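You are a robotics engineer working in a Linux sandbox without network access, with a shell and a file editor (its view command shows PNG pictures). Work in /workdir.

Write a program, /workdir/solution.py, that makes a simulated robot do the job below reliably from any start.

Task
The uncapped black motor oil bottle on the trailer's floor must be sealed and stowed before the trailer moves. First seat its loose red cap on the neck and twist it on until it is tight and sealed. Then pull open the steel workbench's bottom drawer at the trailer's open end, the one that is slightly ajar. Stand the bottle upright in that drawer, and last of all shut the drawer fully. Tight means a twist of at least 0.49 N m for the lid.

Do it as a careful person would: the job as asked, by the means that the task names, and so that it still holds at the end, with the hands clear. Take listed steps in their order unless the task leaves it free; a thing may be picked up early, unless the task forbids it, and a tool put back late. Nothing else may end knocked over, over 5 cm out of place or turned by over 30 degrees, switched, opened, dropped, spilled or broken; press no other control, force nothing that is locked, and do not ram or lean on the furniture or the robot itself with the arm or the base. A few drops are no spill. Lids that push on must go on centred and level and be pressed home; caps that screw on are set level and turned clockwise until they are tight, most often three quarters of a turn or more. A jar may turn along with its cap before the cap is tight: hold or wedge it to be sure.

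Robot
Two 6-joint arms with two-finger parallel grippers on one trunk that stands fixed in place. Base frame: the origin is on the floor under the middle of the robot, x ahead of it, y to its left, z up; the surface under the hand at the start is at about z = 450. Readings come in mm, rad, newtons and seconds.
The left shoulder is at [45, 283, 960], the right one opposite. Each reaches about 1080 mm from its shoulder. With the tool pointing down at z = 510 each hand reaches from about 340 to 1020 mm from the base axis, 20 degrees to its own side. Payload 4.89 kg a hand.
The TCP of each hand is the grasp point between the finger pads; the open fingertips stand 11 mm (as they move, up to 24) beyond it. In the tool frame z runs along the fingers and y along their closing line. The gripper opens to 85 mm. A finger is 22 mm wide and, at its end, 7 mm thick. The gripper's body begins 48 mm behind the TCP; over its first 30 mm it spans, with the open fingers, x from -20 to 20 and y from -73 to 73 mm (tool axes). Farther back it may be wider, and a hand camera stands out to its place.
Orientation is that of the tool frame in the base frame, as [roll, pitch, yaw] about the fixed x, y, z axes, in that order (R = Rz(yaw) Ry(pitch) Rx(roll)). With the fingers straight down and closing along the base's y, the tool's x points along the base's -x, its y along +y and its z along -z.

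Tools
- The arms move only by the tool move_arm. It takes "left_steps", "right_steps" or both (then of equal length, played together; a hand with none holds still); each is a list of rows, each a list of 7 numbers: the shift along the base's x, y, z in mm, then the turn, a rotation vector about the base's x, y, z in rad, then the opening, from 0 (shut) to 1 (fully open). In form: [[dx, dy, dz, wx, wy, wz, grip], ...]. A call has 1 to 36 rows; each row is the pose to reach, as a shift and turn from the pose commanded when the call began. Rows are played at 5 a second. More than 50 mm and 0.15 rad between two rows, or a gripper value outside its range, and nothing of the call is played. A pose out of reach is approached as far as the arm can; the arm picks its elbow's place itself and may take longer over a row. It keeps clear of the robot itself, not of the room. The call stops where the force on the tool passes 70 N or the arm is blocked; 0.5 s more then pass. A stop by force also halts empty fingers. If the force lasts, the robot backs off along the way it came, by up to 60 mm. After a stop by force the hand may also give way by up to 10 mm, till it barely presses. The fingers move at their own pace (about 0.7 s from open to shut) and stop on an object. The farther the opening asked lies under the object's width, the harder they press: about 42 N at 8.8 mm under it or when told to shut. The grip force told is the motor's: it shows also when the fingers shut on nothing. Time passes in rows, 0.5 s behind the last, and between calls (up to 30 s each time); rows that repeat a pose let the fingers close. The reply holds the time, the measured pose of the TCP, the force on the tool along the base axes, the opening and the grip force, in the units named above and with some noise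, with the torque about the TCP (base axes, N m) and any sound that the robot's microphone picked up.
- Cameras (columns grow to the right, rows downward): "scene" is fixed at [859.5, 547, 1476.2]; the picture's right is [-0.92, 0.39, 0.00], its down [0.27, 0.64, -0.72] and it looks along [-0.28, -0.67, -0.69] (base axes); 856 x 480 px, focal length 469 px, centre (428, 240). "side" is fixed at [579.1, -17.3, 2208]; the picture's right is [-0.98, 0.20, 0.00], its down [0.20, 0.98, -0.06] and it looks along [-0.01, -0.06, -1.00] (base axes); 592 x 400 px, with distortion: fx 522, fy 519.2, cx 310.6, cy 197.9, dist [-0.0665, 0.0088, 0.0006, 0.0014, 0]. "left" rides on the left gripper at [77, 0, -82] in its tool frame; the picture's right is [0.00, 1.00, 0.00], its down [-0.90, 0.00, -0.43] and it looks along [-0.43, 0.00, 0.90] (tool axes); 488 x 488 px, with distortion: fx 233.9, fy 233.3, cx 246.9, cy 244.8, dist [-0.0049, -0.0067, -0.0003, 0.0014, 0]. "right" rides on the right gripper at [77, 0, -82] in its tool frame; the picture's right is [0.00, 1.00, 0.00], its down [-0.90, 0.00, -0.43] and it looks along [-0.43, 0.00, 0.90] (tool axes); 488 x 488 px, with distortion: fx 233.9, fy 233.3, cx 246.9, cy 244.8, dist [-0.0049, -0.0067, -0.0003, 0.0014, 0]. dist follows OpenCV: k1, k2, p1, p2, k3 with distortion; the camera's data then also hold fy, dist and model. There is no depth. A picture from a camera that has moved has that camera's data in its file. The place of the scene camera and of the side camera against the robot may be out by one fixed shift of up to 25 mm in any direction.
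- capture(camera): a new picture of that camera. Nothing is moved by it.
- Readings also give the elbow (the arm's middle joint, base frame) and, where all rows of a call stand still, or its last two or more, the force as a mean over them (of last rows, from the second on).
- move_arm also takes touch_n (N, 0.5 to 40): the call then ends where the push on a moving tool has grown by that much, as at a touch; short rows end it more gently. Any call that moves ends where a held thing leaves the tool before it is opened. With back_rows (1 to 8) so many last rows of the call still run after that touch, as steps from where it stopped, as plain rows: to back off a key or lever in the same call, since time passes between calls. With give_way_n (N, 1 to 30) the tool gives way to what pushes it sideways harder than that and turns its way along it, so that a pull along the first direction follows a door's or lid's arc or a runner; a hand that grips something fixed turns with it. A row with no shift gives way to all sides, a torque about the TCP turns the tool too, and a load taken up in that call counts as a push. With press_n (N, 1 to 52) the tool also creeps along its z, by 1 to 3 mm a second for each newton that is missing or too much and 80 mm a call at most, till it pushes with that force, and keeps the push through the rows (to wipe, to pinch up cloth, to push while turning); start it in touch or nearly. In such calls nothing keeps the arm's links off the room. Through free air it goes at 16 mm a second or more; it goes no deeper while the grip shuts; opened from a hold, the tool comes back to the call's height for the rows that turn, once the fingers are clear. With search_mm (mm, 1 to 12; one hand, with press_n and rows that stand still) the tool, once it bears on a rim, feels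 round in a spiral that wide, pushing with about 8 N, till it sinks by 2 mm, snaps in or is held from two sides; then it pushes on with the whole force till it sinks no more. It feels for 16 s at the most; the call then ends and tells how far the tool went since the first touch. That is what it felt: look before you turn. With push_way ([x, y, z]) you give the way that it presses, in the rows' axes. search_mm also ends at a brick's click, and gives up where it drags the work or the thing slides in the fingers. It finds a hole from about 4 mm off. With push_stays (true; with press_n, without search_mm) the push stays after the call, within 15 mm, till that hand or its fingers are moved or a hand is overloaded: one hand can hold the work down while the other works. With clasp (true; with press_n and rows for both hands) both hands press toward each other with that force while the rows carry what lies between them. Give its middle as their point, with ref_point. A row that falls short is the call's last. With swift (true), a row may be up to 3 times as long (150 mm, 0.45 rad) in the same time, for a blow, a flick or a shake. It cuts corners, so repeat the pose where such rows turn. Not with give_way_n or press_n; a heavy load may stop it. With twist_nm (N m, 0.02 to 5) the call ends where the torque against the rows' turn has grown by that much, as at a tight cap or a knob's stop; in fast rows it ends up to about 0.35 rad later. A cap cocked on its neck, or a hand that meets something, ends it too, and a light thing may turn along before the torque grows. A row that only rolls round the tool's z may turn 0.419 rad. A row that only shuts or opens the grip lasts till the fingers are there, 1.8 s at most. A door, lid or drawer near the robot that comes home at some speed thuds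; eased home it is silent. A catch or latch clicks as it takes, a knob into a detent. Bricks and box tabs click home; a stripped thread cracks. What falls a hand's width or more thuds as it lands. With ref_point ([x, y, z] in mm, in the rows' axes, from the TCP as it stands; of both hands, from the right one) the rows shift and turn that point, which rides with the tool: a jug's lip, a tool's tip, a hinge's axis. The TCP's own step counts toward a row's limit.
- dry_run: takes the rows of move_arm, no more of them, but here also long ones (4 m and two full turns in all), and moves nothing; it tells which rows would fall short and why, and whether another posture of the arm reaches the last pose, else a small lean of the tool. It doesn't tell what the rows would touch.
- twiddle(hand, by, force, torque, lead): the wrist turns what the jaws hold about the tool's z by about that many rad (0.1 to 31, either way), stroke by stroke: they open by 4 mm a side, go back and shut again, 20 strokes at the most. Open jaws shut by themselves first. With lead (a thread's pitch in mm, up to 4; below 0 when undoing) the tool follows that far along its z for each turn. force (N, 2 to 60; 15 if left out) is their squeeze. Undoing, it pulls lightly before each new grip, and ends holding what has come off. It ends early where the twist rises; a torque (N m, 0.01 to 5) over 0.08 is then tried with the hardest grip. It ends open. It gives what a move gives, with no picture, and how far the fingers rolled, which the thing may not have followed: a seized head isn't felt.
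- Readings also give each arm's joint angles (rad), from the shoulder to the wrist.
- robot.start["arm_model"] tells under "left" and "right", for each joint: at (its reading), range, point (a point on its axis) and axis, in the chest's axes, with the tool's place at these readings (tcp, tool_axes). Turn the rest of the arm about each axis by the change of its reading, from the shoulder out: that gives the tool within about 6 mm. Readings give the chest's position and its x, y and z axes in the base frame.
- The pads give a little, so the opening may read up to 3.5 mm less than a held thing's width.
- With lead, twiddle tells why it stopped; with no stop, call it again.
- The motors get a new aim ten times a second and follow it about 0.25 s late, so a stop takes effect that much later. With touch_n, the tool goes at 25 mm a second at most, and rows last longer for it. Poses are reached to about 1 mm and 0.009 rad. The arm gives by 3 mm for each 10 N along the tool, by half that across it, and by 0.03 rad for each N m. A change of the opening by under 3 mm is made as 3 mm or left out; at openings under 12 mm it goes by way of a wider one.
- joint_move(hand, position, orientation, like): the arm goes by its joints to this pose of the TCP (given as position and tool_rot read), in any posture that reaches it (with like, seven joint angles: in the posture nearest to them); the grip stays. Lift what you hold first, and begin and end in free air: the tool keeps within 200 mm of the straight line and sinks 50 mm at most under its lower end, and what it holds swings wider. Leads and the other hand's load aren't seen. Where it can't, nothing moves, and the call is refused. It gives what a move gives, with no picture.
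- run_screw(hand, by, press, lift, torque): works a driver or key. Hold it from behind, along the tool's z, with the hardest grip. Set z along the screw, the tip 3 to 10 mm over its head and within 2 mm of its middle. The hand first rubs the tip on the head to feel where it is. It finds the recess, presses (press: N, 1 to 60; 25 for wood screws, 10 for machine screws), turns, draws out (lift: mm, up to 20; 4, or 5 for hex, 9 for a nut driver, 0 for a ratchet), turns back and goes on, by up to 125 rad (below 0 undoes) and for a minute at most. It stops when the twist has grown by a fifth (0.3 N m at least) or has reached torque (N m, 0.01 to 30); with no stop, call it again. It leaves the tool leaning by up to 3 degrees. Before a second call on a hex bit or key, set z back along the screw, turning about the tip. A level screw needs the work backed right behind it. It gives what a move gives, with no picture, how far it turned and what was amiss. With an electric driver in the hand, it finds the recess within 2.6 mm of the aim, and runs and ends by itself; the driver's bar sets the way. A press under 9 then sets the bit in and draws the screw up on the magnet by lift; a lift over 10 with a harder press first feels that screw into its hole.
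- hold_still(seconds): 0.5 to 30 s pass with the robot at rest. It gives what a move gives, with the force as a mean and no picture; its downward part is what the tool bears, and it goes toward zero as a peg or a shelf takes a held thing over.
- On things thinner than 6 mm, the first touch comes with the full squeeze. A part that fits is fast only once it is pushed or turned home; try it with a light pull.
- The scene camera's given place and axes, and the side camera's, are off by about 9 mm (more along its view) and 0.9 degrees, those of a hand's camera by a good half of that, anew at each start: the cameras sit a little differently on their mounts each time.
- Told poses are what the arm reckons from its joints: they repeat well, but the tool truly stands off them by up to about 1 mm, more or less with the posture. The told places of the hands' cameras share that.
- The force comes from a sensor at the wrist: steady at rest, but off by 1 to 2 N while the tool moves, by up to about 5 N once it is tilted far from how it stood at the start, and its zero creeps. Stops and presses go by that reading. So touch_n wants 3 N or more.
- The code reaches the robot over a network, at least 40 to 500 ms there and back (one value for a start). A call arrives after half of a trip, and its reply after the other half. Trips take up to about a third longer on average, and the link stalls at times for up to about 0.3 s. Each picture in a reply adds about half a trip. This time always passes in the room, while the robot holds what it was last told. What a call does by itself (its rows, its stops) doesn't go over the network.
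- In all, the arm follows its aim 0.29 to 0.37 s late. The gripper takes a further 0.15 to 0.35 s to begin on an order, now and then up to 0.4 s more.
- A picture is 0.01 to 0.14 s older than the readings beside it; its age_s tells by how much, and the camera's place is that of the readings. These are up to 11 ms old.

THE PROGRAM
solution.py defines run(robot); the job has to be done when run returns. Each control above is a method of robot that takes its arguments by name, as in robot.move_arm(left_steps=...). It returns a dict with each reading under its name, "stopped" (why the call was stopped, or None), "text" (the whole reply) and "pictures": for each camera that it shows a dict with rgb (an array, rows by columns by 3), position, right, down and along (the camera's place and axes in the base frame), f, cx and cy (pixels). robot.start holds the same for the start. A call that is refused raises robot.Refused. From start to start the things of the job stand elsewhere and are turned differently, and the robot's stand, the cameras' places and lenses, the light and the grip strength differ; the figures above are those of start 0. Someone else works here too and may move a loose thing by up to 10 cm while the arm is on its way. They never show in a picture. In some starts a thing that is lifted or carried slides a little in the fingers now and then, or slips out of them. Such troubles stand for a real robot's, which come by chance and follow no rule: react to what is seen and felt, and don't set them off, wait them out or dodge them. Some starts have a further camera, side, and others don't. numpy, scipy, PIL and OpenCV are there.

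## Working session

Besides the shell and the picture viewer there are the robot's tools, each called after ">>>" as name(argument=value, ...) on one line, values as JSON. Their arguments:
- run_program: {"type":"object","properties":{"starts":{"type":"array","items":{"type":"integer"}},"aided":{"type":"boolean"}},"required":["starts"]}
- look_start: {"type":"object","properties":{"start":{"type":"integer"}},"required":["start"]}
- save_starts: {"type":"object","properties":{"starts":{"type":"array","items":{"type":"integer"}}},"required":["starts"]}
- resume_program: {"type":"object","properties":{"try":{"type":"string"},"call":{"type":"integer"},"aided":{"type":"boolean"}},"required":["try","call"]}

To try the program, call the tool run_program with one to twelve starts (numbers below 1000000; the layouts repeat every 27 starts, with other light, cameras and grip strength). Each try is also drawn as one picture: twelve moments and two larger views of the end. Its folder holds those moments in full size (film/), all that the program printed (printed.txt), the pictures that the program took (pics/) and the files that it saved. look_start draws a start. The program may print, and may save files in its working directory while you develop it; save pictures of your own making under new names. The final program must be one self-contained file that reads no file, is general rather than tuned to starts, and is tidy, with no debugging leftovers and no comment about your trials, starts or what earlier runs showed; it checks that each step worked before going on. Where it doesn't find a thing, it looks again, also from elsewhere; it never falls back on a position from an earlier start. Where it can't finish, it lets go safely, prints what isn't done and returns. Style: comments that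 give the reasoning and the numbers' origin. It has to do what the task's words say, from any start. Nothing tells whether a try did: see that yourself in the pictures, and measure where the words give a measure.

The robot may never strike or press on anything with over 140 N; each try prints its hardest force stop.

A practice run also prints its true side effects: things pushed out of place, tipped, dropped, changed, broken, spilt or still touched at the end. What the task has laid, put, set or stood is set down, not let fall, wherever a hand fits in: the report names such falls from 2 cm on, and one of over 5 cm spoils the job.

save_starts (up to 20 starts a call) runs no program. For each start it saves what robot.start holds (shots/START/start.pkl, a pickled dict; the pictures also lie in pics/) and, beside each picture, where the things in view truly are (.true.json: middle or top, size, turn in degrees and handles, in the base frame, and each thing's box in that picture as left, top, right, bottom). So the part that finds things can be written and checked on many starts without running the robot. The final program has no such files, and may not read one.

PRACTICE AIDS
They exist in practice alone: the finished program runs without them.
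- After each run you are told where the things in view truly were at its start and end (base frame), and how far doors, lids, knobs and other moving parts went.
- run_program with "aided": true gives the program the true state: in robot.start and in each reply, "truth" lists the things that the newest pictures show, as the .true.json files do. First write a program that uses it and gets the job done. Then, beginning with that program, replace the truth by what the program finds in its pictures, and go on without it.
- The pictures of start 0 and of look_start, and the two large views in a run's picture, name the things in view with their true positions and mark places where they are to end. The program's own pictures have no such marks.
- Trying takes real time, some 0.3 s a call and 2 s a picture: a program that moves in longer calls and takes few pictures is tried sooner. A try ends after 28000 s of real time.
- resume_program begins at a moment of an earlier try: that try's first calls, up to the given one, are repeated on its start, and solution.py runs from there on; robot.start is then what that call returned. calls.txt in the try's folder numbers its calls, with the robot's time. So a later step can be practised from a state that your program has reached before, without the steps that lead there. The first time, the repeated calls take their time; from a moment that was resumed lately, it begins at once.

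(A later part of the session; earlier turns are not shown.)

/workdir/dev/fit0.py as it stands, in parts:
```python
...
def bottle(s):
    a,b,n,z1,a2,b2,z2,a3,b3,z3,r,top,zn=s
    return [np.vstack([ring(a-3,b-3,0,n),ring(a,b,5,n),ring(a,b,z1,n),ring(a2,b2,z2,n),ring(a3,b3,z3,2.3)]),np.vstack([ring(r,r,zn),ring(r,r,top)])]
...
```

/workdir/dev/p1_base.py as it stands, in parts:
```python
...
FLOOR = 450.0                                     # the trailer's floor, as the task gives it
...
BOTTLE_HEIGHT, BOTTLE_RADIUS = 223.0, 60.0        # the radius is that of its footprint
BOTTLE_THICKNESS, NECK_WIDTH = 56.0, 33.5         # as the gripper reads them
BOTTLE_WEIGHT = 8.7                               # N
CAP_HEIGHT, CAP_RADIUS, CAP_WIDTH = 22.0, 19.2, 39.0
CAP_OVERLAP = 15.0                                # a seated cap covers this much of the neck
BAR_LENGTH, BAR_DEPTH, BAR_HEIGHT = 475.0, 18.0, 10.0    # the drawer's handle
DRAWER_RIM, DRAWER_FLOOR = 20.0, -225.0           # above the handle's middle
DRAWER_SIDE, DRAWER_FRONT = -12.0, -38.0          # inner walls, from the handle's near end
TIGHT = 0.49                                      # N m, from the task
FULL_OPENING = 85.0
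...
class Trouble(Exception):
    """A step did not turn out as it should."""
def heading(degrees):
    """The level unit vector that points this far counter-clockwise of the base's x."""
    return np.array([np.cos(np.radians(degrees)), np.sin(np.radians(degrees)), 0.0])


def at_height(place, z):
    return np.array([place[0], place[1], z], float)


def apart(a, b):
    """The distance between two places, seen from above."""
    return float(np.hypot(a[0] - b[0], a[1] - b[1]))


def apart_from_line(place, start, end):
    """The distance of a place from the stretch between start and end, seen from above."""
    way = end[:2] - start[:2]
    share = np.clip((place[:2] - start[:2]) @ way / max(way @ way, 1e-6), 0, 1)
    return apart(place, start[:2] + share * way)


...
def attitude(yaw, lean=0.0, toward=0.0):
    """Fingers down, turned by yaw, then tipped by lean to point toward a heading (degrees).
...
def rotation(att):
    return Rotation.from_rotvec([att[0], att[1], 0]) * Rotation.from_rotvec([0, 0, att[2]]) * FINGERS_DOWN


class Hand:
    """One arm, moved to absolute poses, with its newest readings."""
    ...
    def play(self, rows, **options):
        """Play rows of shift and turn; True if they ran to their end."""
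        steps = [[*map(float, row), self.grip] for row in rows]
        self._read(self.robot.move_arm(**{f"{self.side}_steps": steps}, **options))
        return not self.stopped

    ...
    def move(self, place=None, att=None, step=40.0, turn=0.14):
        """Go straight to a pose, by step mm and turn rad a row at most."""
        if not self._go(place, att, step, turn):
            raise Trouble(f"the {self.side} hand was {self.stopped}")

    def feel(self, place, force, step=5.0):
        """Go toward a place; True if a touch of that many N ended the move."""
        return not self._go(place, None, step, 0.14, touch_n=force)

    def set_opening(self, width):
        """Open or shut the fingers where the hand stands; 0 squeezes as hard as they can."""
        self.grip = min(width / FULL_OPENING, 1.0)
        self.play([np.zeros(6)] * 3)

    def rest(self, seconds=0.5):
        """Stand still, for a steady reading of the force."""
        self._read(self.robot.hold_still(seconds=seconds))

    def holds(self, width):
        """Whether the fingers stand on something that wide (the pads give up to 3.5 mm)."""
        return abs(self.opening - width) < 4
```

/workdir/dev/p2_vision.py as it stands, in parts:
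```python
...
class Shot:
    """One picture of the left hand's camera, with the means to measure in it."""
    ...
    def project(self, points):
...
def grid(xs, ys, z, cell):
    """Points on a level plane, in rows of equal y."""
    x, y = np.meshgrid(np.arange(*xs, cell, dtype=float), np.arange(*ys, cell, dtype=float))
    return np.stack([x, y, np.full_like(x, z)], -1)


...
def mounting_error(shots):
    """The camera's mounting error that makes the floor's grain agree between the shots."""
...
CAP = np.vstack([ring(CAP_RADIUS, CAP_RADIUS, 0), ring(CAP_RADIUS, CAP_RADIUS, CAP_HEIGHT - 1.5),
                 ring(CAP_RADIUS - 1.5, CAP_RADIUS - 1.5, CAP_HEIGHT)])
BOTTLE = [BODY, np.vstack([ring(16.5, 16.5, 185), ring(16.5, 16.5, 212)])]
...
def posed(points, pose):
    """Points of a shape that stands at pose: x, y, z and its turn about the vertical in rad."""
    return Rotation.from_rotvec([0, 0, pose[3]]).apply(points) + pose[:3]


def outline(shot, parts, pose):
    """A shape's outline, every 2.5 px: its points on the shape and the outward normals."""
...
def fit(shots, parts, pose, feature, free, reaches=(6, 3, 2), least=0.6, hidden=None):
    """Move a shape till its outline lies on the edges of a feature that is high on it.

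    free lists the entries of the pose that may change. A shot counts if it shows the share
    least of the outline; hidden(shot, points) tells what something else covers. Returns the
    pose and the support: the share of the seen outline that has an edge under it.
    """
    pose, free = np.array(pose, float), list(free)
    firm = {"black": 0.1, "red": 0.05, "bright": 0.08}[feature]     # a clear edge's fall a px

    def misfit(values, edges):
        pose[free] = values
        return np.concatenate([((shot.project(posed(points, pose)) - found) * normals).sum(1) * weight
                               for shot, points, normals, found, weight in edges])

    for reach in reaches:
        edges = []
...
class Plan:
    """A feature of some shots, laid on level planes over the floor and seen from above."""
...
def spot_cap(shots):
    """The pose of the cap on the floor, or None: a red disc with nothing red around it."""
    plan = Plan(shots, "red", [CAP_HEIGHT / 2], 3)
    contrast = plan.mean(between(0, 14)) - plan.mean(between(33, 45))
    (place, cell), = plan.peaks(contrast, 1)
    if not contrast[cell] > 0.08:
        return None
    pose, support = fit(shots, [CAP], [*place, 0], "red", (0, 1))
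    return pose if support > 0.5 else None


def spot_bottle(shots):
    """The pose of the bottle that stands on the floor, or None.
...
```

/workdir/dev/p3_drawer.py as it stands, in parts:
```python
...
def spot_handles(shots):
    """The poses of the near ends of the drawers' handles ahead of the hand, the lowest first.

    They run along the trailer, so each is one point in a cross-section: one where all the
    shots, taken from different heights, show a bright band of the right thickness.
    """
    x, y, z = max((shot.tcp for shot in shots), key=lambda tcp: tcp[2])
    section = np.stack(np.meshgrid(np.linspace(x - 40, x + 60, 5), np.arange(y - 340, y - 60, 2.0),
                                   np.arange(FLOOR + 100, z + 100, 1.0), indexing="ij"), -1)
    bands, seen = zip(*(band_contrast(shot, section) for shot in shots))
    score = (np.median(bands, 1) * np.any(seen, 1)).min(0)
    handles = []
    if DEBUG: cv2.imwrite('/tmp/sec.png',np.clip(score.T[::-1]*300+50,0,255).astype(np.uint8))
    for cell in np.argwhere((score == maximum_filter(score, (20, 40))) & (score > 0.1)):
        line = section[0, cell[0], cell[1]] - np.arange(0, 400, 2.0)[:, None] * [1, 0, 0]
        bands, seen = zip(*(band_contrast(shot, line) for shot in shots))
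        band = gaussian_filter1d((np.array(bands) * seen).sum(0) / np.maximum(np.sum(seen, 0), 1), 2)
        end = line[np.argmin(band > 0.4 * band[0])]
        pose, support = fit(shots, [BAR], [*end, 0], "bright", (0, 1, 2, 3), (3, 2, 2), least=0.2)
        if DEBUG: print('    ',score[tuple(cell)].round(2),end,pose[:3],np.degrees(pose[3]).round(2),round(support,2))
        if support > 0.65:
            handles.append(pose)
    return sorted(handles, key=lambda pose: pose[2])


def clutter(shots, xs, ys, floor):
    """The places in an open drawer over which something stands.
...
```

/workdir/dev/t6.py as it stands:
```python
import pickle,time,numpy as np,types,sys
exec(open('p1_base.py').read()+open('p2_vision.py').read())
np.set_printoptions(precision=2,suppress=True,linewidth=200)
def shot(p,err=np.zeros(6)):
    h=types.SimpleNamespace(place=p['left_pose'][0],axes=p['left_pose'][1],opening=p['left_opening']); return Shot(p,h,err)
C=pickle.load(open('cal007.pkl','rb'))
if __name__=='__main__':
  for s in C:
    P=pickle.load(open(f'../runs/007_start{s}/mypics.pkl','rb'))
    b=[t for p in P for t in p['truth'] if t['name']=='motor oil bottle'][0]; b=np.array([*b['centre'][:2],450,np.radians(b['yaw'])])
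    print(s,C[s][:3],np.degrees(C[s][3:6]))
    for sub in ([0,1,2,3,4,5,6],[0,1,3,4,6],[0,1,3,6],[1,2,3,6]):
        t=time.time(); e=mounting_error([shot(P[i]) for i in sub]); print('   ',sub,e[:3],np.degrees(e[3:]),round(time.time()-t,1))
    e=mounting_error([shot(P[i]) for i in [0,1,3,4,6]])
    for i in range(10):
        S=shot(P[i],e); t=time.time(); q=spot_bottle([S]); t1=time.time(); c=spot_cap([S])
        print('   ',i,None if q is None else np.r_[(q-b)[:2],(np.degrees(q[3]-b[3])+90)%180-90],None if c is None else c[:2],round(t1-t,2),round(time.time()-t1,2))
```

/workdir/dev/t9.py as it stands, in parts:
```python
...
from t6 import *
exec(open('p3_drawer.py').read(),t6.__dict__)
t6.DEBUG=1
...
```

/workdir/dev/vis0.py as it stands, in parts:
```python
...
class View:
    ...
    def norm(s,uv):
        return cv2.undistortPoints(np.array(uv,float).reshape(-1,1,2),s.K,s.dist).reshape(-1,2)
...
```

```bash
cd /workdir/dev && python3 - <<'E'
s=open('p3_drawer.py').read()
s=s.replace('''    score = (np.median(bands, 1) * np.any(seen, 1)).min(0)
''','''    counts = np.sum(seen, 1)
    means = np.where(counts > 0, (np.array(bands) * seen).sum(1) / np.maximum(counts, 1), np.inf)
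    score = np.where((counts > 0).sum(0) >= 3, means.min(0), 0)     # any two bands cross somewhere
''').replace("(score > 0.1))","(score > 0.2))")
open('p3_drawer.py','w').write(s)
E
cat > p4_job.py <<'E'
# --------------------------------------------------------------------------------- the job

HOVER = FLOOR + BOTTLE_HEIGHT + 55     # the fingertips, or a cap in them, clear the bottle by 25 mm
CAP_GRIP = 29.0                        # TCP over the cap's lower rim: fingertips 5 mm off the floor
CAPPED_RIM = FLOOR + BOTTLE_HEIGHT - CAP_OVERLAP - 3     # that rim, once the cap is screwed down

# Outside the trailer: clear of the workbench, its strap, the drawer's path and the left arm.
RIGHT_PARK = np.array([290.0, -215.0, 1100.0])

# Where both hands reach the bottle, the right one from its own side along HOLD_HEADING without
# its wrist meeting the workbench, and where the open drawer doesn't.
WORK_SPOTS = [np.array([x, y, FLOOR]) for x, y in ((590, 75), (690, 110), (740, 170), (560, 170), (640, 210))]
HOLD_HEADING = 45.0
CAP_ROOM = 175.0      # the camera swings 105 mm round the cap; the bottle takes 60 more

# Views of the floor from all sides, which the mounting error needs; and a second round.
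LOOKOUTS = [[((620, 100, 950), attitude(0)), ((560, 130, 850), attitude(100, 10, 280)),
             ((480, 120, 830), attitude(0, 30, 180)), ((600, 80, 850), attitude(-100, 10, 80)),
             ((620, 60, 860), attitude(-150, 15, 30))],
            [((750, 200, 950), attitude(0)), ((700, -50, 900), attitude(90)),
             ((480, 0, 900), attitude(0, 15, 180)), ((560, 220, 900), attitude(-90))]]

HANDLE_GRIP = attitude(0, 75, -90)     # fingers over and under the bar, the wrist a little high
CARRY = attitude(110, 25, -70)         # upright, the hand would not reach over the drawer's rim


def wrapped(degrees):
    """The same direction of a line, between -90 and 90 degrees."""
    return (degrees + 90) % 180 - 90


class Job:
    def __init__(self, robot):
        self.robot = robot
        self.left, self.right = Hand(robot, "left"), Hand(robot, "right")
        self.error = None             # the left camera's mounting error
        self.bottle = self.cap = None # poses, as last seen
        self.handle = None            # the pose of the handle's near end, as last seen or left
        self.shut_y = None            # where a shut drawer has its handle

    # ---- looking and getting about

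    def shot(self):
        picture = self.robot.capture(camera="left")["pictures"]["left"]
        return Shot(picture, self.left, np.zeros(6) if self.error is None else self.error)

    def travel(self, place, att):
        """Take the left hand to a pose, passing over the bottle's height."""
        left = self.left
        if left.place[2] < HOVER - 3:
            left.move(at_height(left.place, HOVER))
        left.move(at_height(place, max(place[2], HOVER)), att)
        if place[2] < HOVER:
            left.move(np.array(place, float))

    def shot_from(self, place, att):
        self.travel(place, att)
        return self.shot()

    def survey(self, with_cap=True):
        """Find the bottle, and the cap, on the floor."""
        self.left.set_opening(FULL_OPENING)
        self.bottle = self.cap = None
        for lookouts in LOOKOUTS:
            shots = [self.shot_from(*lookout) for lookout in lookouts]
            if self.error is None:
                self.error = mounting_error(shots)
            # All shots together; or singly, the newest first, if something was moved meanwhile.
            for some in [shots] + [[shot] for shot in shots[::-1]]:
                if self.bottle is None:
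                    self.bottle = spot_bottle(some)
                if self.cap is None and with_cap:
                    self.cap = spot_cap(some)
            if self.bottle is not None and (self.cap is not None or not with_cap):
                return
        raise Trouble(f"the {'bottle' if self.bottle is None else 'cap'} is nowhere to be seen")

    def hover(self, pose, spot, height, att):
        """Go over a thing and look, until it is where the hand is: it may be moved meanwhile."""
        for _ in range(4):
            shot = self.shot_from(at_height(pose, height), att(pose))
            seen = spot([shot])
            if seen is None:
                break
            if apart(seen, pose) < 5:
                return seen, shot
            pose = seen
        raise Trouble("a thing is no longer where it was seen")

    def grasp(self, place, width):
        """Lower the open left hand round a thing and take it."""
        left = self.left
        if left.feel(place, 5):
            raise Trouble("the fingers met something on their way down")
        left.set_opening(0)
        if not left.holds(width):
            raise Trouble(f"the fingers shut to {left.opening} mm, not on {width}")

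    def release(self, width):
        """Open the left hand just clear of a thing, so that nothing next to it is touched, and rise."""
        left = self.left
        left.set_opening(width + 22)
        left.move(left.place + [0, 0, 60], step=15)

    # ---- capping

    def work_spot(self):
        """The first work spot that leaves room round the cap, and a free way there for the bottle."""
        def slack(spot):
            right_arm = spot - 450 * heading(HOLD_HEADING)
            passing = min(BOTTLE_RADIUS + CAP_RADIUS + 15, apart(self.cap, self.bottle))
            return min(apart_from_line(self.cap, spot, right_arm) - CAP_ROOM,
                       apart_from_line(self.cap, self.bottle, spot) - passing, 0)
        return max(WORK_SPOTS, key=slack)

    def place_bottle(self):
        """Bring the bottle to a work spot, turned for the right hand; it is full, so low and slow."""
        left = self.left

        def across(bottle):
            return attitude(wrapped(np.degrees(bottle[3])))

        for _ in range(4):
            self.bottle, shot = self.hover(self.bottle, spot_bottle, HOVER, across)
            cap = spot_cap([shot])
            self.cap = self.cap if cap is None else cap
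            spot, turn = self.work_spot(), HOLD_HEADING - wrapped(np.degrees(self.bottle[3]))
            if apart(self.bottle, spot) < 10 and abs(wrapped(turn)) < 5:
                return
            grip = FLOOR + BOTTLE_HEIGHT - 1      # the fingertips end 9 mm over the shoulder
            left.move(at_height(self.bottle, HOVER), across(self.bottle))
            self.grasp(at_height(self.bottle, grip), NECK_WIDTH)
            left.move(left.place + [0, 0, 9], step=2)        # 3 mm of that are the arm's sag
            left.move(at_height(spot, left.place[2]), step=8)
            left.move(att=attitude(HOLD_HEADING), turn=0.06)
            left.feel(at_height(spot, grip - 8), 0.6 * BOTTLE_WEIGHT, step=1.5)
            self.release(NECK_WIDTH)
            left.set_opening(FULL_OPENING)
            self.bottle = np.array([*spot, np.radians(HOLD_HEADING)])
        raise Trouble("the bottle does not come to stand at the work spot")

    def hold_bottle(self):
        """Clamp the bottle's flat sides with the right hand, low down and from its narrow end."""
        right = self.right
        way = HOLD_HEADING + wrapped(np.degrees(self.bottle[3]) - HOLD_HEADING)
        grip = at_height(self.bottle, FLOOR + 95) - 30 * heading(way)     # the palm stays 15 mm off
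        att = attitude(way, 62, way)
        right.move(np.array([400.0, -150.0, 900.0]), attitude(0))
        right.move(grip - 100 * heading(way) + [0, 0, 200], attitude(way, 30, way))
        right.move(grip - 80 * heading(way), att)
        if right.feel(grip, 5):
            raise Trouble("the right hand met something beside the bottle")
        right.set_opening(0)
        if not right.holds(BOTTLE_THICKNESS):
            raise Trouble("the right hand did not get hold of the bottle")

    def park_right(self):
        right = self.right
        if right.place[2] < HOVER:
            right.set_opening(FULL_OPENING)
            way = np.degrees(np.arctan2(right.axes[1, 2], right.axes[0, 2]))
            right.move(right.place - 80 * heading(way), step=15)
            right.move(right.place - 20 * heading(way) + [0, 0, 200], attitude(way, 30, way))
            right.move(np.array([400.0, -150.0, 900.0]), attitude(0))
        if np.linalg.norm(right.place - RIGHT_PARK) > 10:
            right.move(RIGHT_PARK, attitude(0))

    def find_neck(self):
        """The held bottle's axis, from two opposite sides: what is left of the camera's error cancels."""
        right = self.right
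        boxes = [np.array(list(itertools.product(*spans))) @ right.axes.T + right.place
                 for spans in (((-14, 14), (-45, 45), (-50, 28)), ((-40, 40), (-78, 78), (-200, -30)))]

        def by_right_hand(shot, points):
            hulls = [cv2.convexHull(shot.project(box).astype(np.float32)) for box in boxes]
            return np.array([any(cv2.pointPolygonTest(hull, tuple(pixel), False) > 0 for hull in hulls)
                             for pixel in shot.project(points)])

        shots = [self.shot_from(at_height(self.bottle, HOVER), attitude(yaw)) for yaw in (120, -60)]
        pose, support = fit(shots, BOTTLE, self.bottle, "black", (0, 1, 3), least=0.3, hidden=by_right_hand)
        if DEBUG: print('neck',pose,support,[fit([s], BOTTLE, pose, "black", (0, 1), least=0.3, hidden=by_right_hand) for s in shots],'before',self.bottle,'hidden none',fit(shots, BOTTLE, pose, "black", (0, 1, 3)))
        if support < 0.4 or apart(pose, self.bottle) > 6:
            raise Trouble("the neck is not where the bottle was clamped")
        self.bottle = pose

    def cap_in_hand(self):
        """Where the middle of the held cap's lower rim lies, in the tool's axes."""
        left = self.left
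        pose, support = fit([self.shot()], [CAP], [*(left.place - [0, 0, CAP_GRIP]), 0], "red", (0, 1, 2),
                            (10, 5, 3, 2), least=0.3)
        if DEBUG: print('in hand',(pose[:3] - left.place) @ left.axes,support)
        return (pose[:3] - left.place) @ left.axes

    def take_cap(self):
        """Pick the cap up, dead centre, after a look from two opposite sides."""
        left, height = self.left, FLOOR + 70

        def roomy(cap):
            if apart_from_line(cap, self.bottle, self.bottle - 450 * heading(HOLD_HEADING)) < CAP_ROOM - 5:
                raise Trouble("the cap lies too near the bottle")
            return attitude(-90)

        self.cap, _ = self.hover(self.cap, spot_cap, HOVER, roomy)
        self.cap, first = self.hover(self.cap, spot_cap, height, roomy)
        left.move(att=attitude(90))
        second = self.shot()
        other = spot_cap([second])
        if other is None or apart(other, self.cap) > 4:
            raise Trouble("the cap was moved")
        if DEBUG: print('cap',self.cap,other,fit([first, second], [CAP], other, "red", (0, 1, 2)))
        self.cap, _ = fit([first, second], [CAP], other, "red", (0, 1))
        left.set_opening(CAP_WIDTH + 22)
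        left.move(at_height(self.cap, height - 10))
        self.grasp(at_height(self.cap, FLOOR + CAP_GRIP), CAP_WIDTH)

    def seat_cap(self):
        """Carry the cap over the neck and lower it on, level and centred."""
        left = self.left
        taken = self.cap_in_hand()
        self.travel(at_height(self.bottle, HOVER), attitude(120))
        if not left.holds(CAP_WIDTH):
            raise Trouble("the cap slipped out")
        slid = self.cap_in_hand() - taken
        top = FLOOR + BOTTLE_HEIGHT + CAP_GRIP
        left.move(at_height(self.bottle, top + 8), attitude(120))
        touched = left.feel(at_height(self.bottle, top - CAP_OVERLAP - 10), 5, step=1.5)
        if DEBUG: print('seat',slid,touched,left.place,left.force)
        if touched and left.place[2] > top - CAP_OVERLAP + 5:
            left.play([np.zeros(6)] * 4, press_n=10, search_mm=5)
            if DEBUG: print('search',left.place,left.force,left.stopped)
        if not touched or abs(left.place[2] - (top - CAP_OVERLAP)) > 5:
            raise Trouble("the cap did not go over the neck")

    def tighten_cap(self):
        """Run the cap down its thread, clockwise, and pull it tight while reading the twist."""
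        left = self.left

        def clockwise(angle, step):
            return [[0, 0, 0, 0, 0, -a] for a in np.arange(step, angle + 1e-6, step)[:36]]

        def regrip():
            left.set_opening(CAP_WIDTH + 14)
            left.move(att=attitude(120))
            left.set_opening(0)
            if not left.holds(CAP_WIDTH):
                raise Trouble("the cap is no longer between the fingers")

        left.rest()
        zero, turned, height = left.torque[2], 0.0, left.place[2]
        left.play([np.zeros(6)] * 4, press_n=8)
        while True:
            # The wrist ends at -2.95 rad; 0.7 of that is kept for tightening.
            room, before = left.joints[-1] + 2.25, left.att[2]
            if room < 0.5:
                regrip()
                continue
            ran = left.play(clockwise(min(room, 2.8), 0.14), press_n=8, twist_nm=0.15)
            turned += before - left.att[2]
            if DEBUG: print('turned',turned,left.place,left.force,left.torque,left.stopped)
            if not ran:
                break
            if turned > 6 * np.pi:
                raise Trouble("the cap turns without coming tight")

        # Aim 0.2 N m over what is asked, against the sensor's noise (0.03) and creep.
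        twists = [0.0]
        while twists[-1] < TIGHT + 0.2 and len(twists) < 14:
            left.play([[0, 0, 0, 0, 0, -0.05]] * 2)
            twists.append(left.torque[2] - zero)
        if DEBUG: print('twists',np.round(twists,2),left.place[2]-height,turned)
        if max(twists) < TIGHT + 0.07:
            raise Trouble(f"the cap took only {max(twists):.2f} N m")
        print(f"Cap tight: {max(twists):.2f} N m after {turned:.1f} rad.")
        self.release(CAP_WIDTH)

    def cap_bottle(self):
        self.park_right()
        self.survey()
        self.place_bottle()
        self.hold_bottle()
        self.find_neck()
        self.take_cap()
        self.seat_cap()
        self.tighten_cap()
        self.park_right()

    # ---- the drawer

    def find_handle(self):
        """Find the bottom drawer's handle; the one above it tells where a shut drawer has it."""
        self.left.set_opening(FULL_OPENING)
        for x, y in ((600, -170), (660, -140)):
            shots = [self.shot_from((x, y, z), attitude(90, 72, -90)) for z in (1050, 970, 890, 810)]
            handles = spot_handles(shots)
            if len(handles) >= 2:
                self.handle, self.shut_y = handles[0], self.on_handle(handles[1])[1]
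                return self.on_handle(self.handle)[1] - self.shut_y
        raise Trouble("the drawers' handles are nowhere to be seen")

    @staticmethod
    def on_handle(handle):
        """The place to grip: 170 mm along the bar keeps the camera beside the hand off the strap."""
        return posed(np.array([170.0, 0, 0]), handle)

    def grip_handle(self):
        left = self.left
        fingers = rotation(HANDLE_GRIP).as_matrix()[:, 2]
        # The bar lies 10 mm beyond the TCP: on the pads, with the tips 8 mm short of the drawer.
        grip = self.on_handle(self.handle) - 10 * fingers
        left.move(grip - 70 * fingers + [0, 0, 30], HANDLE_GRIP)
        left.set_opening(40)
        left.move(grip - 50 * fingers)
        if left.feel(grip, 6):
            raise Trouble("the fingers met something short of the handle")
        left.set_opening(0)
        if not 8 < left.opening < 22:
            raise Trouble("the fingers did not shut on the handle")

    def slide_drawer(self, distance, force=None):
        """Move the gripped drawer along its runners, out or in; True if that force ended it."""
        left = self.left
        start = left.place
        place = start + distance * heading(90 + np.degrees(self.handle[3]))
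        try:
            return left.feel(place, force) if force else left.move(place, step=10)
        finally:
            self.handle[:2] += (left.place - start)[:2]

    def leave_handle(self):
        left = self.left
        left.set_opening(40)
        left.move(left.place - 60 * left.axes[:, 2], step=15)

    def open_drawer(self):
        left = self.left
        ajar = self.find_handle()
        if DEBUG: print('handle',self.handle,ajar)
        if ajar < 10:
            raise Trouble("the bottom drawer here is not the one that is ajar")
        self.grip_handle()
        self.slide_drawer(30)
        for _ in range(3):
            if self.slide_drawer(150, 20):
                break
        out = self.on_handle(self.handle)[1] - self.shut_y
        if not 8 < left.opening < 22 or out < 250:
            raise Trouble(f"the drawer came out only {out:.0f} mm")
        print(f"Drawer open: {out:.0f} mm.")
        self.leave_handle()

    def free_places(self):
        """Places in the open drawer for the bottle, the roomiest first."""
        left = self.left
        x, y, z = self.handle[:3] + [DRAWER_SIDE, DRAWER_FRONT, DRAWER_FLOOR]
        left.move(at_height(left.place, z + 400))
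        left.set_opening(FULL_OPENING)
        shots = [self.shot_from((x + dx, y + dy, z + 360), attitude(90, 25, -90))
                 for dx, dy in ((150, 10), (230, -80), (80, -80))]
        # The walls, and the handles that overhang the drawer's back, bound the choice; 220 mm
        # from the near side is as far as the hand reaches over the rim.
        back, wall = self.shut_y + BAR_DEPTH / 2, BOTTLE_RADIUS + 25
        things = clutter(shots, (x + 25, x + 350), (back, y - 20), z)
        if DEBUG: np.save('taken.npy',things); print('inside',x,y,z,back); things=grid((x + 25, x + 350), (back, y - 20), z,5)[things>.15]
        places = grid((x + wall, x + 220), (back + wall, y - wall), z, 10).reshape(-1, 3)
        room = np.array([np.hypot(*(things - place)[:, :2].T).min(initial=400) for place in places])
        from_walls = np.minimum.reduce([places[:, 0] - x, places[:, 1] - back, y - places[:, 1]])
        order = np.argsort(-np.minimum(room, from_walls + 10) + 0.05 * places[:, 0])
        if DEBUG: print('place',places[order[0]],room[order[0]])
        return [places[k] for k in order if room[k] > BOTTLE_RADIUS + 10]

    def stow_bottle(self):
        left = self.left
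        places = self.free_places()
        if not places:
            raise Trouble("the drawer has no room for the bottle")
        fingers = rotation(CARRY).as_matrix()[:, 2]
        # The pads' middle, 14 mm beyond the TCP, goes on the cap's middle.
        hang = np.array([0, 0, CAPPED_RIM - FLOOR + CAP_HEIGHT / 2]) - 10 * fingers
        left.move(at_height(self.bottle, left.place[2]))
        self.bottle, _ = self.hover(self.bottle, spot_bottle, HOVER + 20, lambda pose: attitude(45))
        left.move(self.bottle[:3] + hang + [0, 0, 50], CARRY)
        left.set_opening(CAP_WIDTH + 22)
        self.grasp(self.bottle[:3] + hang, CAP_WIDTH)
        left.rest()
        empty = left.force[2]
        left.move(left.place + [0, 0, 15], step=3)
        left.rest()
        if DEBUG: print('weight',empty-left.force[2])
        if empty - left.force[2] < BOTTLE_WEIGHT / 2:
            raise Trouble("the bottle did not come up with its cap")
        over = self.handle[2] + DRAWER_RIM + 30 + hang[2]
        left.move(at_height(left.place, over), step=20)
        left.move(at_height(places[0] + hang, over), step=15)
        if DEBUG: self.shot()
        left.move(places[0] + hang + [0, 0, 25], step=15)
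        touched = left.feel(places[0] + hang - [0, 0, 15], 0.6 * BOTTLE_WEIGHT, step=2)
        if DEBUG: print('down',touched,left.place-hang,left.force)
        if not touched or not left.holds(CAP_WIDTH):
            raise Trouble("the bottle did not come to stand in the drawer")
        self.release(CAP_WIDTH)
        if DEBUG: self.shot()
        left.move(left.place + [0, 100, 120])
        left.move(at_height(self.on_handle(self.handle) + [0, 80, 0], left.place[2]))

    def shut_drawer(self):
        left = self.left
        self.grip_handle()
        self.slide_drawer(self.shut_y + 30 - self.on_handle(self.handle)[1])
        home = self.slide_drawer(-50, 35)
        if DEBUG: print('home',home,left.place,left.force,self.on_handle(self.handle)[1]-self.shut_y)
        self.leave_handle()
        left.move(left.place + [0, 150, 60])
        ajar = self.find_handle()
        if ajar > 3:
            raise Trouble(f"the drawer is still {ajar:.0f} mm ajar")
        print(f"Drawer shut: flush within {abs(ajar):.1f} mm.")
        left.move(np.array([600.0, 0.0, 950.0]), attitude(0))

    def let_go(self):
        pass


def run(robot):
    job = Job(robot)
    for step in (job.cap_bottle, job.open_drawer, job.stow_bottle, job.shut_drawer):
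        try:
            step()
        except (Trouble, robot.Refused) as trouble:
            print("Not done:", step.__name__, trouble)
            if DEBUG: job.shot(); robot.capture(camera='scene')
            return
E
cat > shim.py <<'E'


# ---- development shim
import pickle
DEBUG=1
np.set_printoptions(precision=2,suppress=True,linewidth=200)
_log=open('log.txt','w'); _shots=[]; _n=[0]
_init=Shot.__init__
def _si(self,picture,hand,error):
    _init(self,picture,hand,error)
    _shots.append(dict(picture,left_pose=(hand.place,hand.axes),left_opening=hand.opening,error=error,call=_n[0],truth=_truth[0]))
    _log.write(f'   shot {len(_shots)-1}\n')
Shot.__init__=_si
_truth=[None]
class _R:
    def __init__(s,r): s.r=r; s.start=r.start; s.Refused=r.Refused
    def __getattr__(s,name):
        f=getattr(s.r,name)
        def g(**kw):
            import traceback
            out=f(**kw); _n[0]+=1
            if name=='capture':
                _truth[0]=out.get('truth'); return out
            h='right' if 'right_steps' in kw else 'left'
            who='>'.join(fr.name for fr in traceback.extract_stack()[:-1] if fr.name not in('play','_go','run','<module>') and 'solution' in fr.filename)
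            rows=kw.get(h+'_steps',[])
            extra=[t for t in out['text'].split('\n') if any(w in t for w in('reach','sound','heard','thud','click'))]
            _log.write(f"{_n[0]} t={out.get('time_s')} {who} {h} n={len(rows)} { {k:v for k,v in kw.items() if 'steps' not in k} } p={out.get(h+'_position')} F={out.get(h+'_ft_force')} T={out.get(h+'_ft_torque')} o={out.get(h+'_opening')} q6={out.get(h+'_joint angles',[0])[-1]} {out['stopped'] or ''} {extra or ''}\n"); _log.flush()
            return out
        return g
_run=run
def run(robot):
    try: _run(_R(robot))
    finally: pickle.dump(_shots,open('shots.pkl','wb'))
E
cat > mk.sh <<'E'
#!/bin/bash
cd /workdir/dev; cat p1_base.py p2_vision.py p3_drawer.py p4_job.py shim.py "$@" > ../solution.py; python3 -m py_compile ../solution.py && echo built
E
chmod +x mk.sh; sed -i "/if DEBUG: print('        ',place/d;/if DEBUG: print(round(found/d;/if DEBUG: print()/d" p2_vision.py; sed -i "/cv2.imwrite/d" p3_drawer.py; ./mk.sh
```

```text
built
```

>>> run_program(starts=[0], aided=true)

```text
start 0: the program crashed; ended at 74 s after 36 calls; force stops 0; side effects: oil bottle is still touched; picture: runs/011_start0/film.png
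truly, at the start (base frame, mm): motor oil bottle middle [631.0, 198.0, 561.0], turned -43.0 degrees; steel workbench near bottom drawer middle [713.0, -532.0, 696.0], slid to 40.0 (shut 0.0, open 320.0); tie-down strap middle [375.0, -479.0, 975.0]; plywood board middle [830.0, 592.0, 880.0], turned -80.0 degrees
truly, at the end (base frame, mm): motor oil bottle middle [590.0, 75.0, 562.0], turned 45.0 degrees; steel workbench near bottom drawer middle [713.0, -532.0, 696.0], slid to 40.0 (shut 0.0, open 320.0); lid middle [500.0, 250.0, 461.0], turned -90.0 degrees; grease sachet middle [480.0, -350.0, 454.0]; bag of rivets middle [679.0, -368.0, 455.0]
truly, parts that move: steel workbench near bottom drawer slides from 0 (shut) to 320 (open) mm: 40 at the start, 40 to 40 on the way, 40 at the end
neck [589.51  75.42 450.     0.8 ] 0.7976878612716763 [(array([589.4 ,  75.19, 450.  ,   0.8 ]), 0.7674418604651163), (array([589.67,  75.69, 450.  ,   0.8 ]), 0.8372093023255814)] before [590.21  75.82 450.     0.79] hidden none (array([589.56,  75.43, 450.  ,   0.8 ]), 0.5830388692579506)
Traceback (most recent call last):
  File "solution.py", line 965, in run
    try: _run(_R(robot))
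         ~~~~^^^^^^^^^^^
  File "solution.py", line 928, in run
    step()
    ~~~~^^
  File "solution.py", line 783, in cap_bottle
    self.take_cap()
    ~~~~~~~~~~~~~^^
  File "solution.py", line 704, in take_cap
    self.cap, _ = self.hover(self.cap, spot_cap, HOVER, roomy)
                  ~~~~~~~~~~^^^^^^^^^^^^^^^^^^^^^^^^^^^^^^^^^^
  File "solution.py", line 582, in hover
    shot = self.shot_from(at_height(pose, height), att(pose))
                                                   ~~~^^^^^^
  File "solution.py", line 700, in roomy
    if apart_from_line(cap, self.bottle, self.bottle - 450 * heading(HOLD_HEADING)) < CAP_ROOM - 5:
                                         ~~~~~~~~~~~~^~~~~~~~~~~~~~~~~~~~~~~~~~~~~
ValueError: operands could not be broadcast together with shapes (4,) (3,)
```

```bash
cd /workdir/dev && sed -i 's/self.bottle - 450 \* heading(HOLD_HEADING)/self.bottle[:3] - 450 * heading(HOLD_HEADING)/' p4_job.py && ./mk.sh; cut -c1-260 ../runs/011_start0/log.txt
```

```text
built
1 t=1.7 cap_bottle>park_right>move right n=5 {} p=[289.6, -215.3, 1099.7] F=[-0.3, 0.2, 0.2] T=[-0.02, -0.03, 0.01] o=85.2 q6=0.279  
2 t=3.0 cap_bottle>survey>set_opening left n=3 {} p=[645.1, 220.5, 1036.8] F=[-0.2, -0.4, -0.4] T=[0.06, -0.03, 0.0] o=85.2 q6=0.108  
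3 t=4.5 cap_bottle>survey>shot_from>travel>move left n=4 {} p=[619.8, 100.2, 950.1] F=[-0.1, 0.2, -0.3] T=[-0.03, 0.01, 0.01] o=85.2 q6=0.309  
   shot 0
5 t=8.1 cap_bottle>survey>shot_from>travel>move left n=14 {} p=[560.1, 129.8, 849.6] F=[-0.2, -0.1, 0.7] T=[0.03, -0.03, 0.0] o=85.2 q6=1.976  
   shot 1
7 t=12.3 cap_bottle>survey>shot_from>travel>move left n=17 {} p=[480.1, 120.3, 830.2] F=[-0.1, 0.2, -2.1] T=[0.03, 0.21, 0.02] o=85.2 q6=0.253  
   shot 2
9 t=16.5 cap_bottle>survey>shot_from>travel>move left n=17 {} p=[599.8, 80.2, 850.0] F=[-0.7, 0.0, -0.5] T=[0.01, -0.1, -0.01] o=85.2 q6=-1.332  
   shot 3
11 t=18.9 cap_bottle>survey>shot_from>travel>move left n=8 {} p=[619.9, 59.7, 860.1] F=[-0.5, -0.2, 0.0] T=[0.0, -0.09, 0.0] o=85.2 q6=-2.183  
   shot 4
13 t=25.6 cap_bottle>place_bottle>hover>shot_from>travel>move left n=16 {} p=[630.2, 198.1, 727.8] F=[-0.2, 0.0, 0.3] T=[0.0, -0.03, 0.02] o=85.2 q6=-0.586  
   shot 5
15 t=26.7 cap_bottle>place_bottle>move left n=1 {} p=[631.2, 197.7, 727.8] F=[-0.4, -0.1, 0.0] T=[0.0, -0.06, 0.02] o=85.2 q6=-0.597  
16 t=29.8 cap_bottle>place_bottle>grasp>feel left n=12 {'touch_n': 5} p=[631.3, 197.4, 673.0] F=[-0.3, 0.3, 0.0] T=[-0.04, -0.03, 0.02] o=85.2 q6=-0.597  
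17 t=32.1 cap_bottle>place_bottle>grasp>set_opening left n=3 {} p=[631.2, 197.4, 673.0] F=[-0.6, -0.2, 0.3] T=[0.0, -0.08, 0.01] o=34.1 q6=-0.595  
18 t=33.8 cap_bottle>place_bottle>move left n=5 {} p=[631.2, 197.5, 680.9] F=[-0.5, 0.2, -8.5] T=[-0.02, -0.08, 0.0] o=34.1 q6=-0.595  
19 t=37.9 cap_bottle>place_bottle>move left n=17 {} p=[589.8, 74.4, 680.8] F=[-0.5, 0.4, -8.3] T=[-0.05, -0.07, 0.01] o=34.1 q6=-0.382  
20 t=43.8 cap_bottle>place_bottle>move left n=26 {} p=[590.1, 74.6, 680.8] F=[-0.1, 0.5, -8.5] T=[-0.07, -0.03, 0.01] o=34.1 q6=1.148  
21 t=46.2 cap_bottle>place_bottle>feel left n=12 {'touch_n': 5.22} p=[590.1, 75.2, 673.2] F=[-0.3, 0.0, -8.2] T=[0.01, -0.06, 0.01] o=34.1 q6=1.148 stopped in row 9 (left hand): the force on the tool changed by as much as was asked; the commanded pose now lies
22 t=47.9 cap_bottle>place_bottle>release>set_opening left n=3 {} p=[590.2, 75.2, 673.2] F=[-0.8, -0.1, 0.2] T=[0.01, -0.1, 0.0] o=55.7 q6=1.148  
23 t=49.4 cap_bottle>place_bottle>release>move left n=4 {} p=[590.1, 75.2, 733.0] F=[-0.5, 0.3, 0.1] T=[-0.04, -0.06, -0.01] o=55.7 q6=1.148  
24 t=51.1 cap_bottle>place_bottle>set_opening left n=3 {} p=[590.1, 75.1, 733.2] F=[-0.4, 0.4, 0.0] T=[-0.04, -0.05, -0.01] o=85.2 q6=1.148  
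25 t=52.0 cap_bottle>place_bottle>hover>shot_from>travel>move left n=1 {} p=[590.1, 75.2, 727.9] F=[-0.7, -0.1, 0.2] T=[0.03, -0.09, 0.02] o=85.2 q6=1.148  
   shot 6
27 t=54.3 cap_bottle>hold_bottle>move right n=6 {} p=[400.2, -150.1, 900.5] F=[0.1, -0.3, 0.5] T=[0.03, 0.0, -0.02] o=85.2 q6=0.358  
28 t=57.0 cap_bottle>hold_bottle>move right n=10 {} p=[498.4, -16.3, 744.6] F=[0.8, -1.3, 0.1] T=[0.15, 0.1, 0.1] o=85.2 q6=-0.304  
29 t=58.9 cap_bottle>hold_bottle>move right n=6 {} p=[513.5, -2.3, 545.6] F=[1.9, -2.3, -0.5] T=[0.19, 0.05, 0.36] o=85.2 q6=-0.195  
30 t=62.8 cap_bottle>hold_bottle>feel right n=16 {'touch_n': 5} p=[569.4, 54.4, 544.4] F=[1.3, -2.5, -0.7] T=[0.22, -0.01, 0.32] o=85.2 q6=-0.159  
31 t=64.7 cap_bottle>hold_bottle>set_opening right n=3 {} p=[569.4, 54.1, 544.7] F=[1.5, -2.5, -0.4] T=[0.1, 0.1, 0.24] o=55.2 q6=-0.159  
32 t=67.4 cap_bottle>find_neck>shot_from>travel>move left n=10 {} p=[590.1, 74.9, 727.8] F=[-0.7, 0.0, 0.2] T=[0.01, -0.1, 0.01] o=85.2 q6=2.461  
   shot 7
34 t=71.6 cap_bottle>find_neck>shot_from>travel>move left n=17 {} p=[589.5, 76.0, 727.9] F=[-0.6, 0.1, -0.1] T=[-0.01, -0.08, 0.01] o=85.2 q6=0.133  
35 t=73.5 cap_bottle>find_neck>shot_from>travel>move left n=6 {} p=[590.3, 75.7, 728.2] F=[-0.2, -0.5, 0.2] T=[0.07, -0.02, 0.01] o=85.2 q6=-0.681  
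   shot 8
```

>>> run_program(starts=[0], aided=true)

```text
start 0: the program ran to its end; ended at 85 s after 46 calls; force stops 0; side effects: oil bottle is still touched; picture: runs/012_start0/film.png
truly, at the start (base frame, mm): motor oil bottle middle [631.0, 198.0, 561.0], turned -43.0 degrees; steel workbench near bottom drawer middle [713.0, -532.0, 696.0], slid to 40.0 (shut 0.0, open 320.0); tie-down strap middle [375.0, -479.0, 975.0]; plywood board middle [830.0, 592.0, 880.0], turned -80.0 degrees
truly, at the end (base frame, mm): motor oil bottle middle [589.0, 76.0, 561.0], turned 46.0 degrees; steel workbench near bottom drawer middle [713.0, -532.0, 696.0], slid to 40.0 (shut 0.0, open 320.0); lid middle [500.0, 250.0, 461.0], turned -90.0 degrees; grease sachet middle [480.0, -350.0, 454.0]; bag of rivets middle [679.0, -368.0, 455.0]
truly, parts that move: steel workbench near bottom drawer slides from 0 (shut) to 320 (open) mm: 40 at the start, 40 to 40 on the way, 40 at the end
neck [588.8   75.51 450.     0.8 ] 0.7719298245614035 [(array([588.7 ,  75.39, 450.  ,   0.8 ]), 0.8), (array([588.94,  75.65, 450.  ,   0.8 ]), 0.7441860465116279)] before [589.86  75.38 450.     0.8 ] hidden none (array([588.83,  75.5 , 450.  ,   0.8 ]), 0.5598591549295775)
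Not done: cap_bottle the cap was moved
```

```bash
cd /workdir/dev && tail -22 ../runs/012_start0/log.txt | cut -c1-400; grep 'stopped in' ../runs/012_start0/log.txt | cut -c150-600; cat > t11.py <<'E'
import t6
from t6 import *
exec(open('p3_drawer.py').read(),t6.__dict__)
def load(run):
    P=pickle.load(open(f'/workdir/runs/{run}/shots.pkl','rb')); e=P[-1]['error']
    return [shot(p,e) for p in P],P
def overlay(v,parts,pose,k=2,size=400):
    u=v.project(posed(outline(v,parts,pose)[0],pose)); c=(u.min(0)+u.max(0))/2
    M=np.array([[k,0,size/2-k*c[0]],[0,k,size/2-k*c[1]]]); im=cv2.warpAffine(np.clip(255*(v.rgb/255.)**.7,0,255).astype(np.uint8),M,(size,size),flags=cv2.INTER_CUBIC)
    for p in (u*k+M[:,2]).round().astype(int): cv2.circle(im,tuple(map(int,p)),1,(0,255,0),-1)
    return im
if __name__=='__main__':
    S,P=load('012_start0'); ims=[]
    for v in S[-4:-1]:
        print(spot_cap([v]),fit([v],[CAP],[500,250,450,0],'red',(0,1)))
        ims.append(overlay(v,[CAP],np.array([500,250,450,0]),4))
    cv2.imwrite('/tmp/m.png',np.hstack(ims)[...,::-1])
E
python3 t11.py
```

```text
24 t=51.5 cap_bottle>place_bottle>set_opening left n=3 {} p=[590.3, 75.0, 733.7] F=[-0.3, -0.4, -0.3] T=[0.05, -0.04, -0.01] o=85.2 q6=1.148  
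25 t=52.4 cap_bottle>place_bottle>hover>shot_from>travel>move left n=1 {} p=[590.0, 75.1, 727.3] F=[-0.3, 0.2, 0.3] T=[-0.03, -0.04, 0.01] o=85.2 q6=1.15  
   shot 6
27 t=54.8 cap_bottle>hold_bottle>move right n=6 {} p=[400.6, -150.1, 900.4] F=[-0.1, -0.4, 0.0] T=[0.06, -0.03, -0.02] o=85.2 q6=0.358  
28 t=57.5 cap_bottle>hold_bottle>move right n=10 {} p=[498.6, -16.9, 745.1] F=[0.5, -1.5, 0.3] T=[0.16, 0.05, 0.1] o=85.2 q6=-0.304  
29 t=59.4 cap_bottle>hold_bottle>move right n=6 {} p=[512.8, -3.8, 545.2] F=[2.1, -2.3, -0.3] T=[0.18, 0.08, 0.38] o=85.2 q6=-0.209  
30 t=63.5 cap_bottle>hold_bottle>feel right n=17 {'touch_n': 5} p=[569.1, 54.2, 544.8] F=[1.6, -2.7, -0.4] T=[0.21, 0.05, 0.36] o=85.2 q6=-0.171  
31 t=65.4 cap_bottle>hold_bottle>set_opening right n=3 {} p=[569.2, 53.9, 545.2] F=[2.4, -3.1, 2.2] T=[0.14, 0.01, 0.45] o=55.2 q6=-0.171  
32 t=68.1 cap_bottle>find_neck>shot_from>travel>move left n=10 {} p=[589.6, 74.9, 728.0] F=[-0.3, 0.2, 0.1] T=[-0.02, -0.02, 0.01] o=85.2 q6=2.463  
   shot 7
34 t=72.3 cap_bottle>find_neck>shot_from>travel>move left n=17 {} p=[589.4, 75.2, 728.5] F=[-0.6, 0.1, -0.3] T=[-0.01, -0.09, 0.01] o=85.2 q6=0.133  
35 t=74.2 cap_bottle>find_neck>shot_from>travel>move left n=6 {} p=[590.3, 75.4, 728.0] F=[-0.5, 0.3, 0.0] T=[-0.04, -0.08, 0.02] o=85.2 q6=-0.686  
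   shot 8
37 t=76.0 cap_bottle>take_cap>hover>shot_from>travel>move left n=5 {} p=[499.2, 250.7, 727.7] F=[-0.3, 0.1, -0.1] T=[0.01, -0.06, 0.01] o=85.2 q6=-1.491  
   shot 9
39 t=77.0 cap_bottle>take_cap>hover>shot_from>travel>move left n=1 {} p=[498.6, 249.7, 728.1] F=[-0.4, -0.3, -0.1] T=[0.05, -0.07, 0.01] o=85.2 q6=-1.484  
40 t=78.9 cap_bottle>take_cap>hover>shot_from>travel>move left n=6 {} p=[498.4, 249.0, 519.3] F=[-0.4, 0.1, 0.7] T=[-0.01, -0.06, 0.03] o=85.2 q6=-1.482  
   shot 10
42 t=83.2 cap_bottle>take_cap>move left n=17 {} p=[498.6, 248.7, 519.8] F=[-0.1, 0.0, -0.1] T=[0.01, -0.01, 0.01] o=85.2 q6=0.836  
43 t=85.1 cap_bottle>take_cap>move left n=6 {} p=[498.9, 249.2, 520.1] F=[-0.6, 0.2, 0.3] T=[-0.02, -0.07, 0.01] o=85.2 q6=1.655  
   shot 11
   shot 12
topped in row 9 (left hand): the force on the tool changed by as much as was asked; the commanded pose now lies on the row's line, as far along as the tool got 
[498.76 249.63 450.     0.  ] (array([498.76, 249.63, 450.  ,   0.  ]), 0.8857142857142857)
[500.22 249.08 450.     0.  ] (array([500.22, 249.1 , 450.  ,   0.  ]), 0.5625)
None (array([499.45, 250.15, 450.  ,   0.  ]), 0.9873417721518988)
```

View /tmp/m.png

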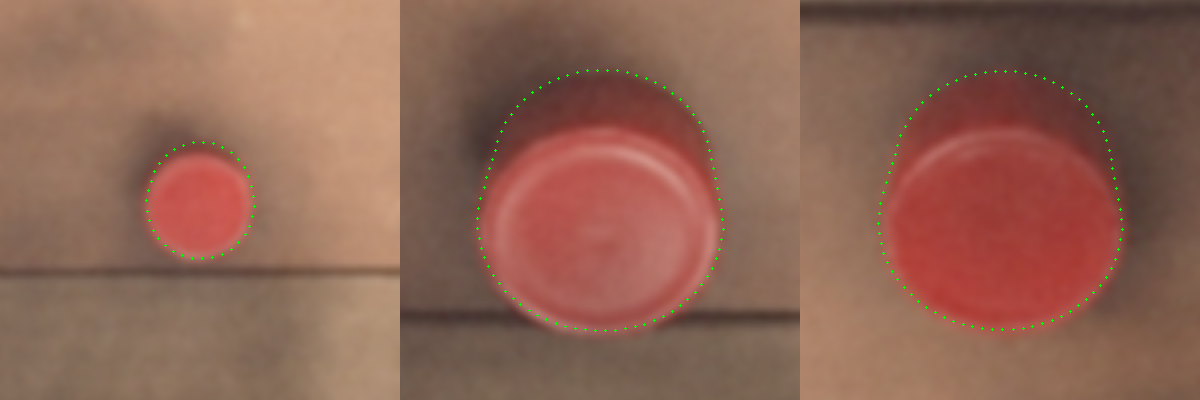

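```bash
cd /workdir/dev && python3 - <<'E'
s=open('p2_vision.py').read()
s=s.replace('plan = Plan(shots, "red", [CAP_HEIGHT / 2], 3)','plan = Plan(shots, "red", [CAP_HEIGHT - 4], 3)')
s=s.replace('fit(shots, [CAP], [*place, 0], "red", (0, 1))','fit(shots, [CAP], [*place, 0], "red", (0, 1), (14, 8, 4, 2))')
s=s.replace('"red": 0.05','"red": 0.03')
open('p2_vision.py','w').write(s)
s=open('p1_base.py').read()
s=s.replace('''    def feel(self''','''    def settle(self, place, att=None):
        """Go to a pose exactly: one move ends up to 1 mm off, but the readings are good to 0.1."""
        for _ in range(4):
            self.move(place, att)
            if apart(self.place, place) < 0.35:
                break

    def feel(self''')
open('p1_base.py','w').write(s)
s=open('p4_job.py').read()
s=s.replace("left.move(at_height(self.cap, height - 10))","left.settle(at_height(self.cap, height - 10))")
s=s.replace("left.move(at_height(self.bottle, top + 8), attitude(120))","left.settle(at_height(self.bottle, top + 8), attitude(120))")
open('p4_job.py','w').write(s)
E
./mk.sh
```

```text
built
```

>>> run_program(starts=[0], aided=true)

```text
start 0: the program ran to its end; ended at 193 s after 107 calls; force stops 0; side effects: none; picture: runs/013_start0/film.png
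truly, at the start (base frame, mm): motor oil bottle middle [631.0, 198.0, 561.0], turned -43.0 degrees; steel workbench near bottom drawer middle [713.0, -532.0, 696.0], slid to 40.0 (shut 0.0, open 320.0); tie-down strap middle [375.0, -479.0, 975.0]; plywood board middle [830.0, 592.0, 880.0], turned -80.0 degrees
truly, at the end (base frame, mm): motor oil bottle middle [589.0, 74.0, 561.0], turned 48.0 degrees; steel workbench near bottom drawer middle [713.0, -252.0, 696.0], slid to 319.8 (shut 0.0, open 320.0); steel workbench near bottom drawer inside top [713.0, -315.0, 610.0], turned -180.0 degrees; lid middle [589.0, 74.0, 666.0], turned 40.0 degrees; oil bottle middle [658.0, -165.0, 716.0], turned 177.0 degrees; hitch ball middle [550.0, -166.0, 664.0], turned -160.0 degrees; tie-down strap middle [375.0, -479.0, 975.0]; oil bottle middle [776.0, -163.0, 716.0], turned -179.0 degrees
truly, parts that move: steel workbench near bottom drawer slides from 0 (shut) to 320 (open) mm: 40 at the start, 40 to 319.8 on the way, 319.8 at the end; steel workbench near third drawer slides from 0 (shut) to 320 (open) mm: 0 at the start, 0 to 0 on the way, 0 at the end; steel workbench near fourth drawer slides from 0 (shut) to 320 (open) mm: 0 at the start, 0 to 0 on the way, 0 at the end; steel workbench near second drawer slides from 0 (shut) to 320 (open) mm: 0 at the start, 0 to 0 on the way, 0 at the end
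neck [588.59  73.88 450.     0.85] 0.7764705882352941 [(array([588.63,  73.6 , 450.  ,   0.85]), 0.7764705882352941), (array([588.52,  74.23, 450.  ,   0.85]), 0.7906976744186046)] before [589.1   74.55 450.     0.84] hidden none (array([588.63,  73.87, 450.  ,   0.85]), 0.5390070921985816)
cap [500.19 249.15 450.     0.  ] [499.47 249.6  450.     0.  ] (array([499.61, 249.43, 450.61,   0.  ]), 0.7232704402515723)
in hand [-0.13 -0.02 28.35] 0.9649122807017544
in hand [ 0.6   0.34 28.06] 0.8064516129032258
seat [ 0.73  0.36 -0.29] True [588.9  73.5 687. ] [-0.9  0.6  0.9]
turned 2.7991868998340435 [588.6  74.2 685.2] [-3.5  1.6  5.4] [0.01 0.07 0.05] None
turned 4.359187103507269 [589.1  74.  684.2] [-1.1  1.3  0. ] [-0.01  0.   -0.36] stopped in row 13 (left hand): the torque grew by the amount asked; the commanded pose is now the measured one
twists [0.   0.35 0.42 0.48 0.64 0.71] -2.8999999999999773 4.359187103507269
Cap tight: 0.71 N m after 4.4 rad.
     0.48 [ 466.4 -409.6  985. ] [ 471.62 -409.08  986.29] 0.43 0.87
     0.65 [ 468.4 -371.6  834. ] [ 470.27 -370.61  835.55] 0.29 0.98
handle [ 470.27 -370.61  835.55    0.01] 38.06171248100645
Drawer open: 318 mm.
inside 457.4748912340055 -128.61483280346874 610.5520645122511 -398.81016701830487
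place [ 582.47 -303.81  610.55] 105.47511554864494
Not done: stow_bottle a thing is no longer where it was seen
```

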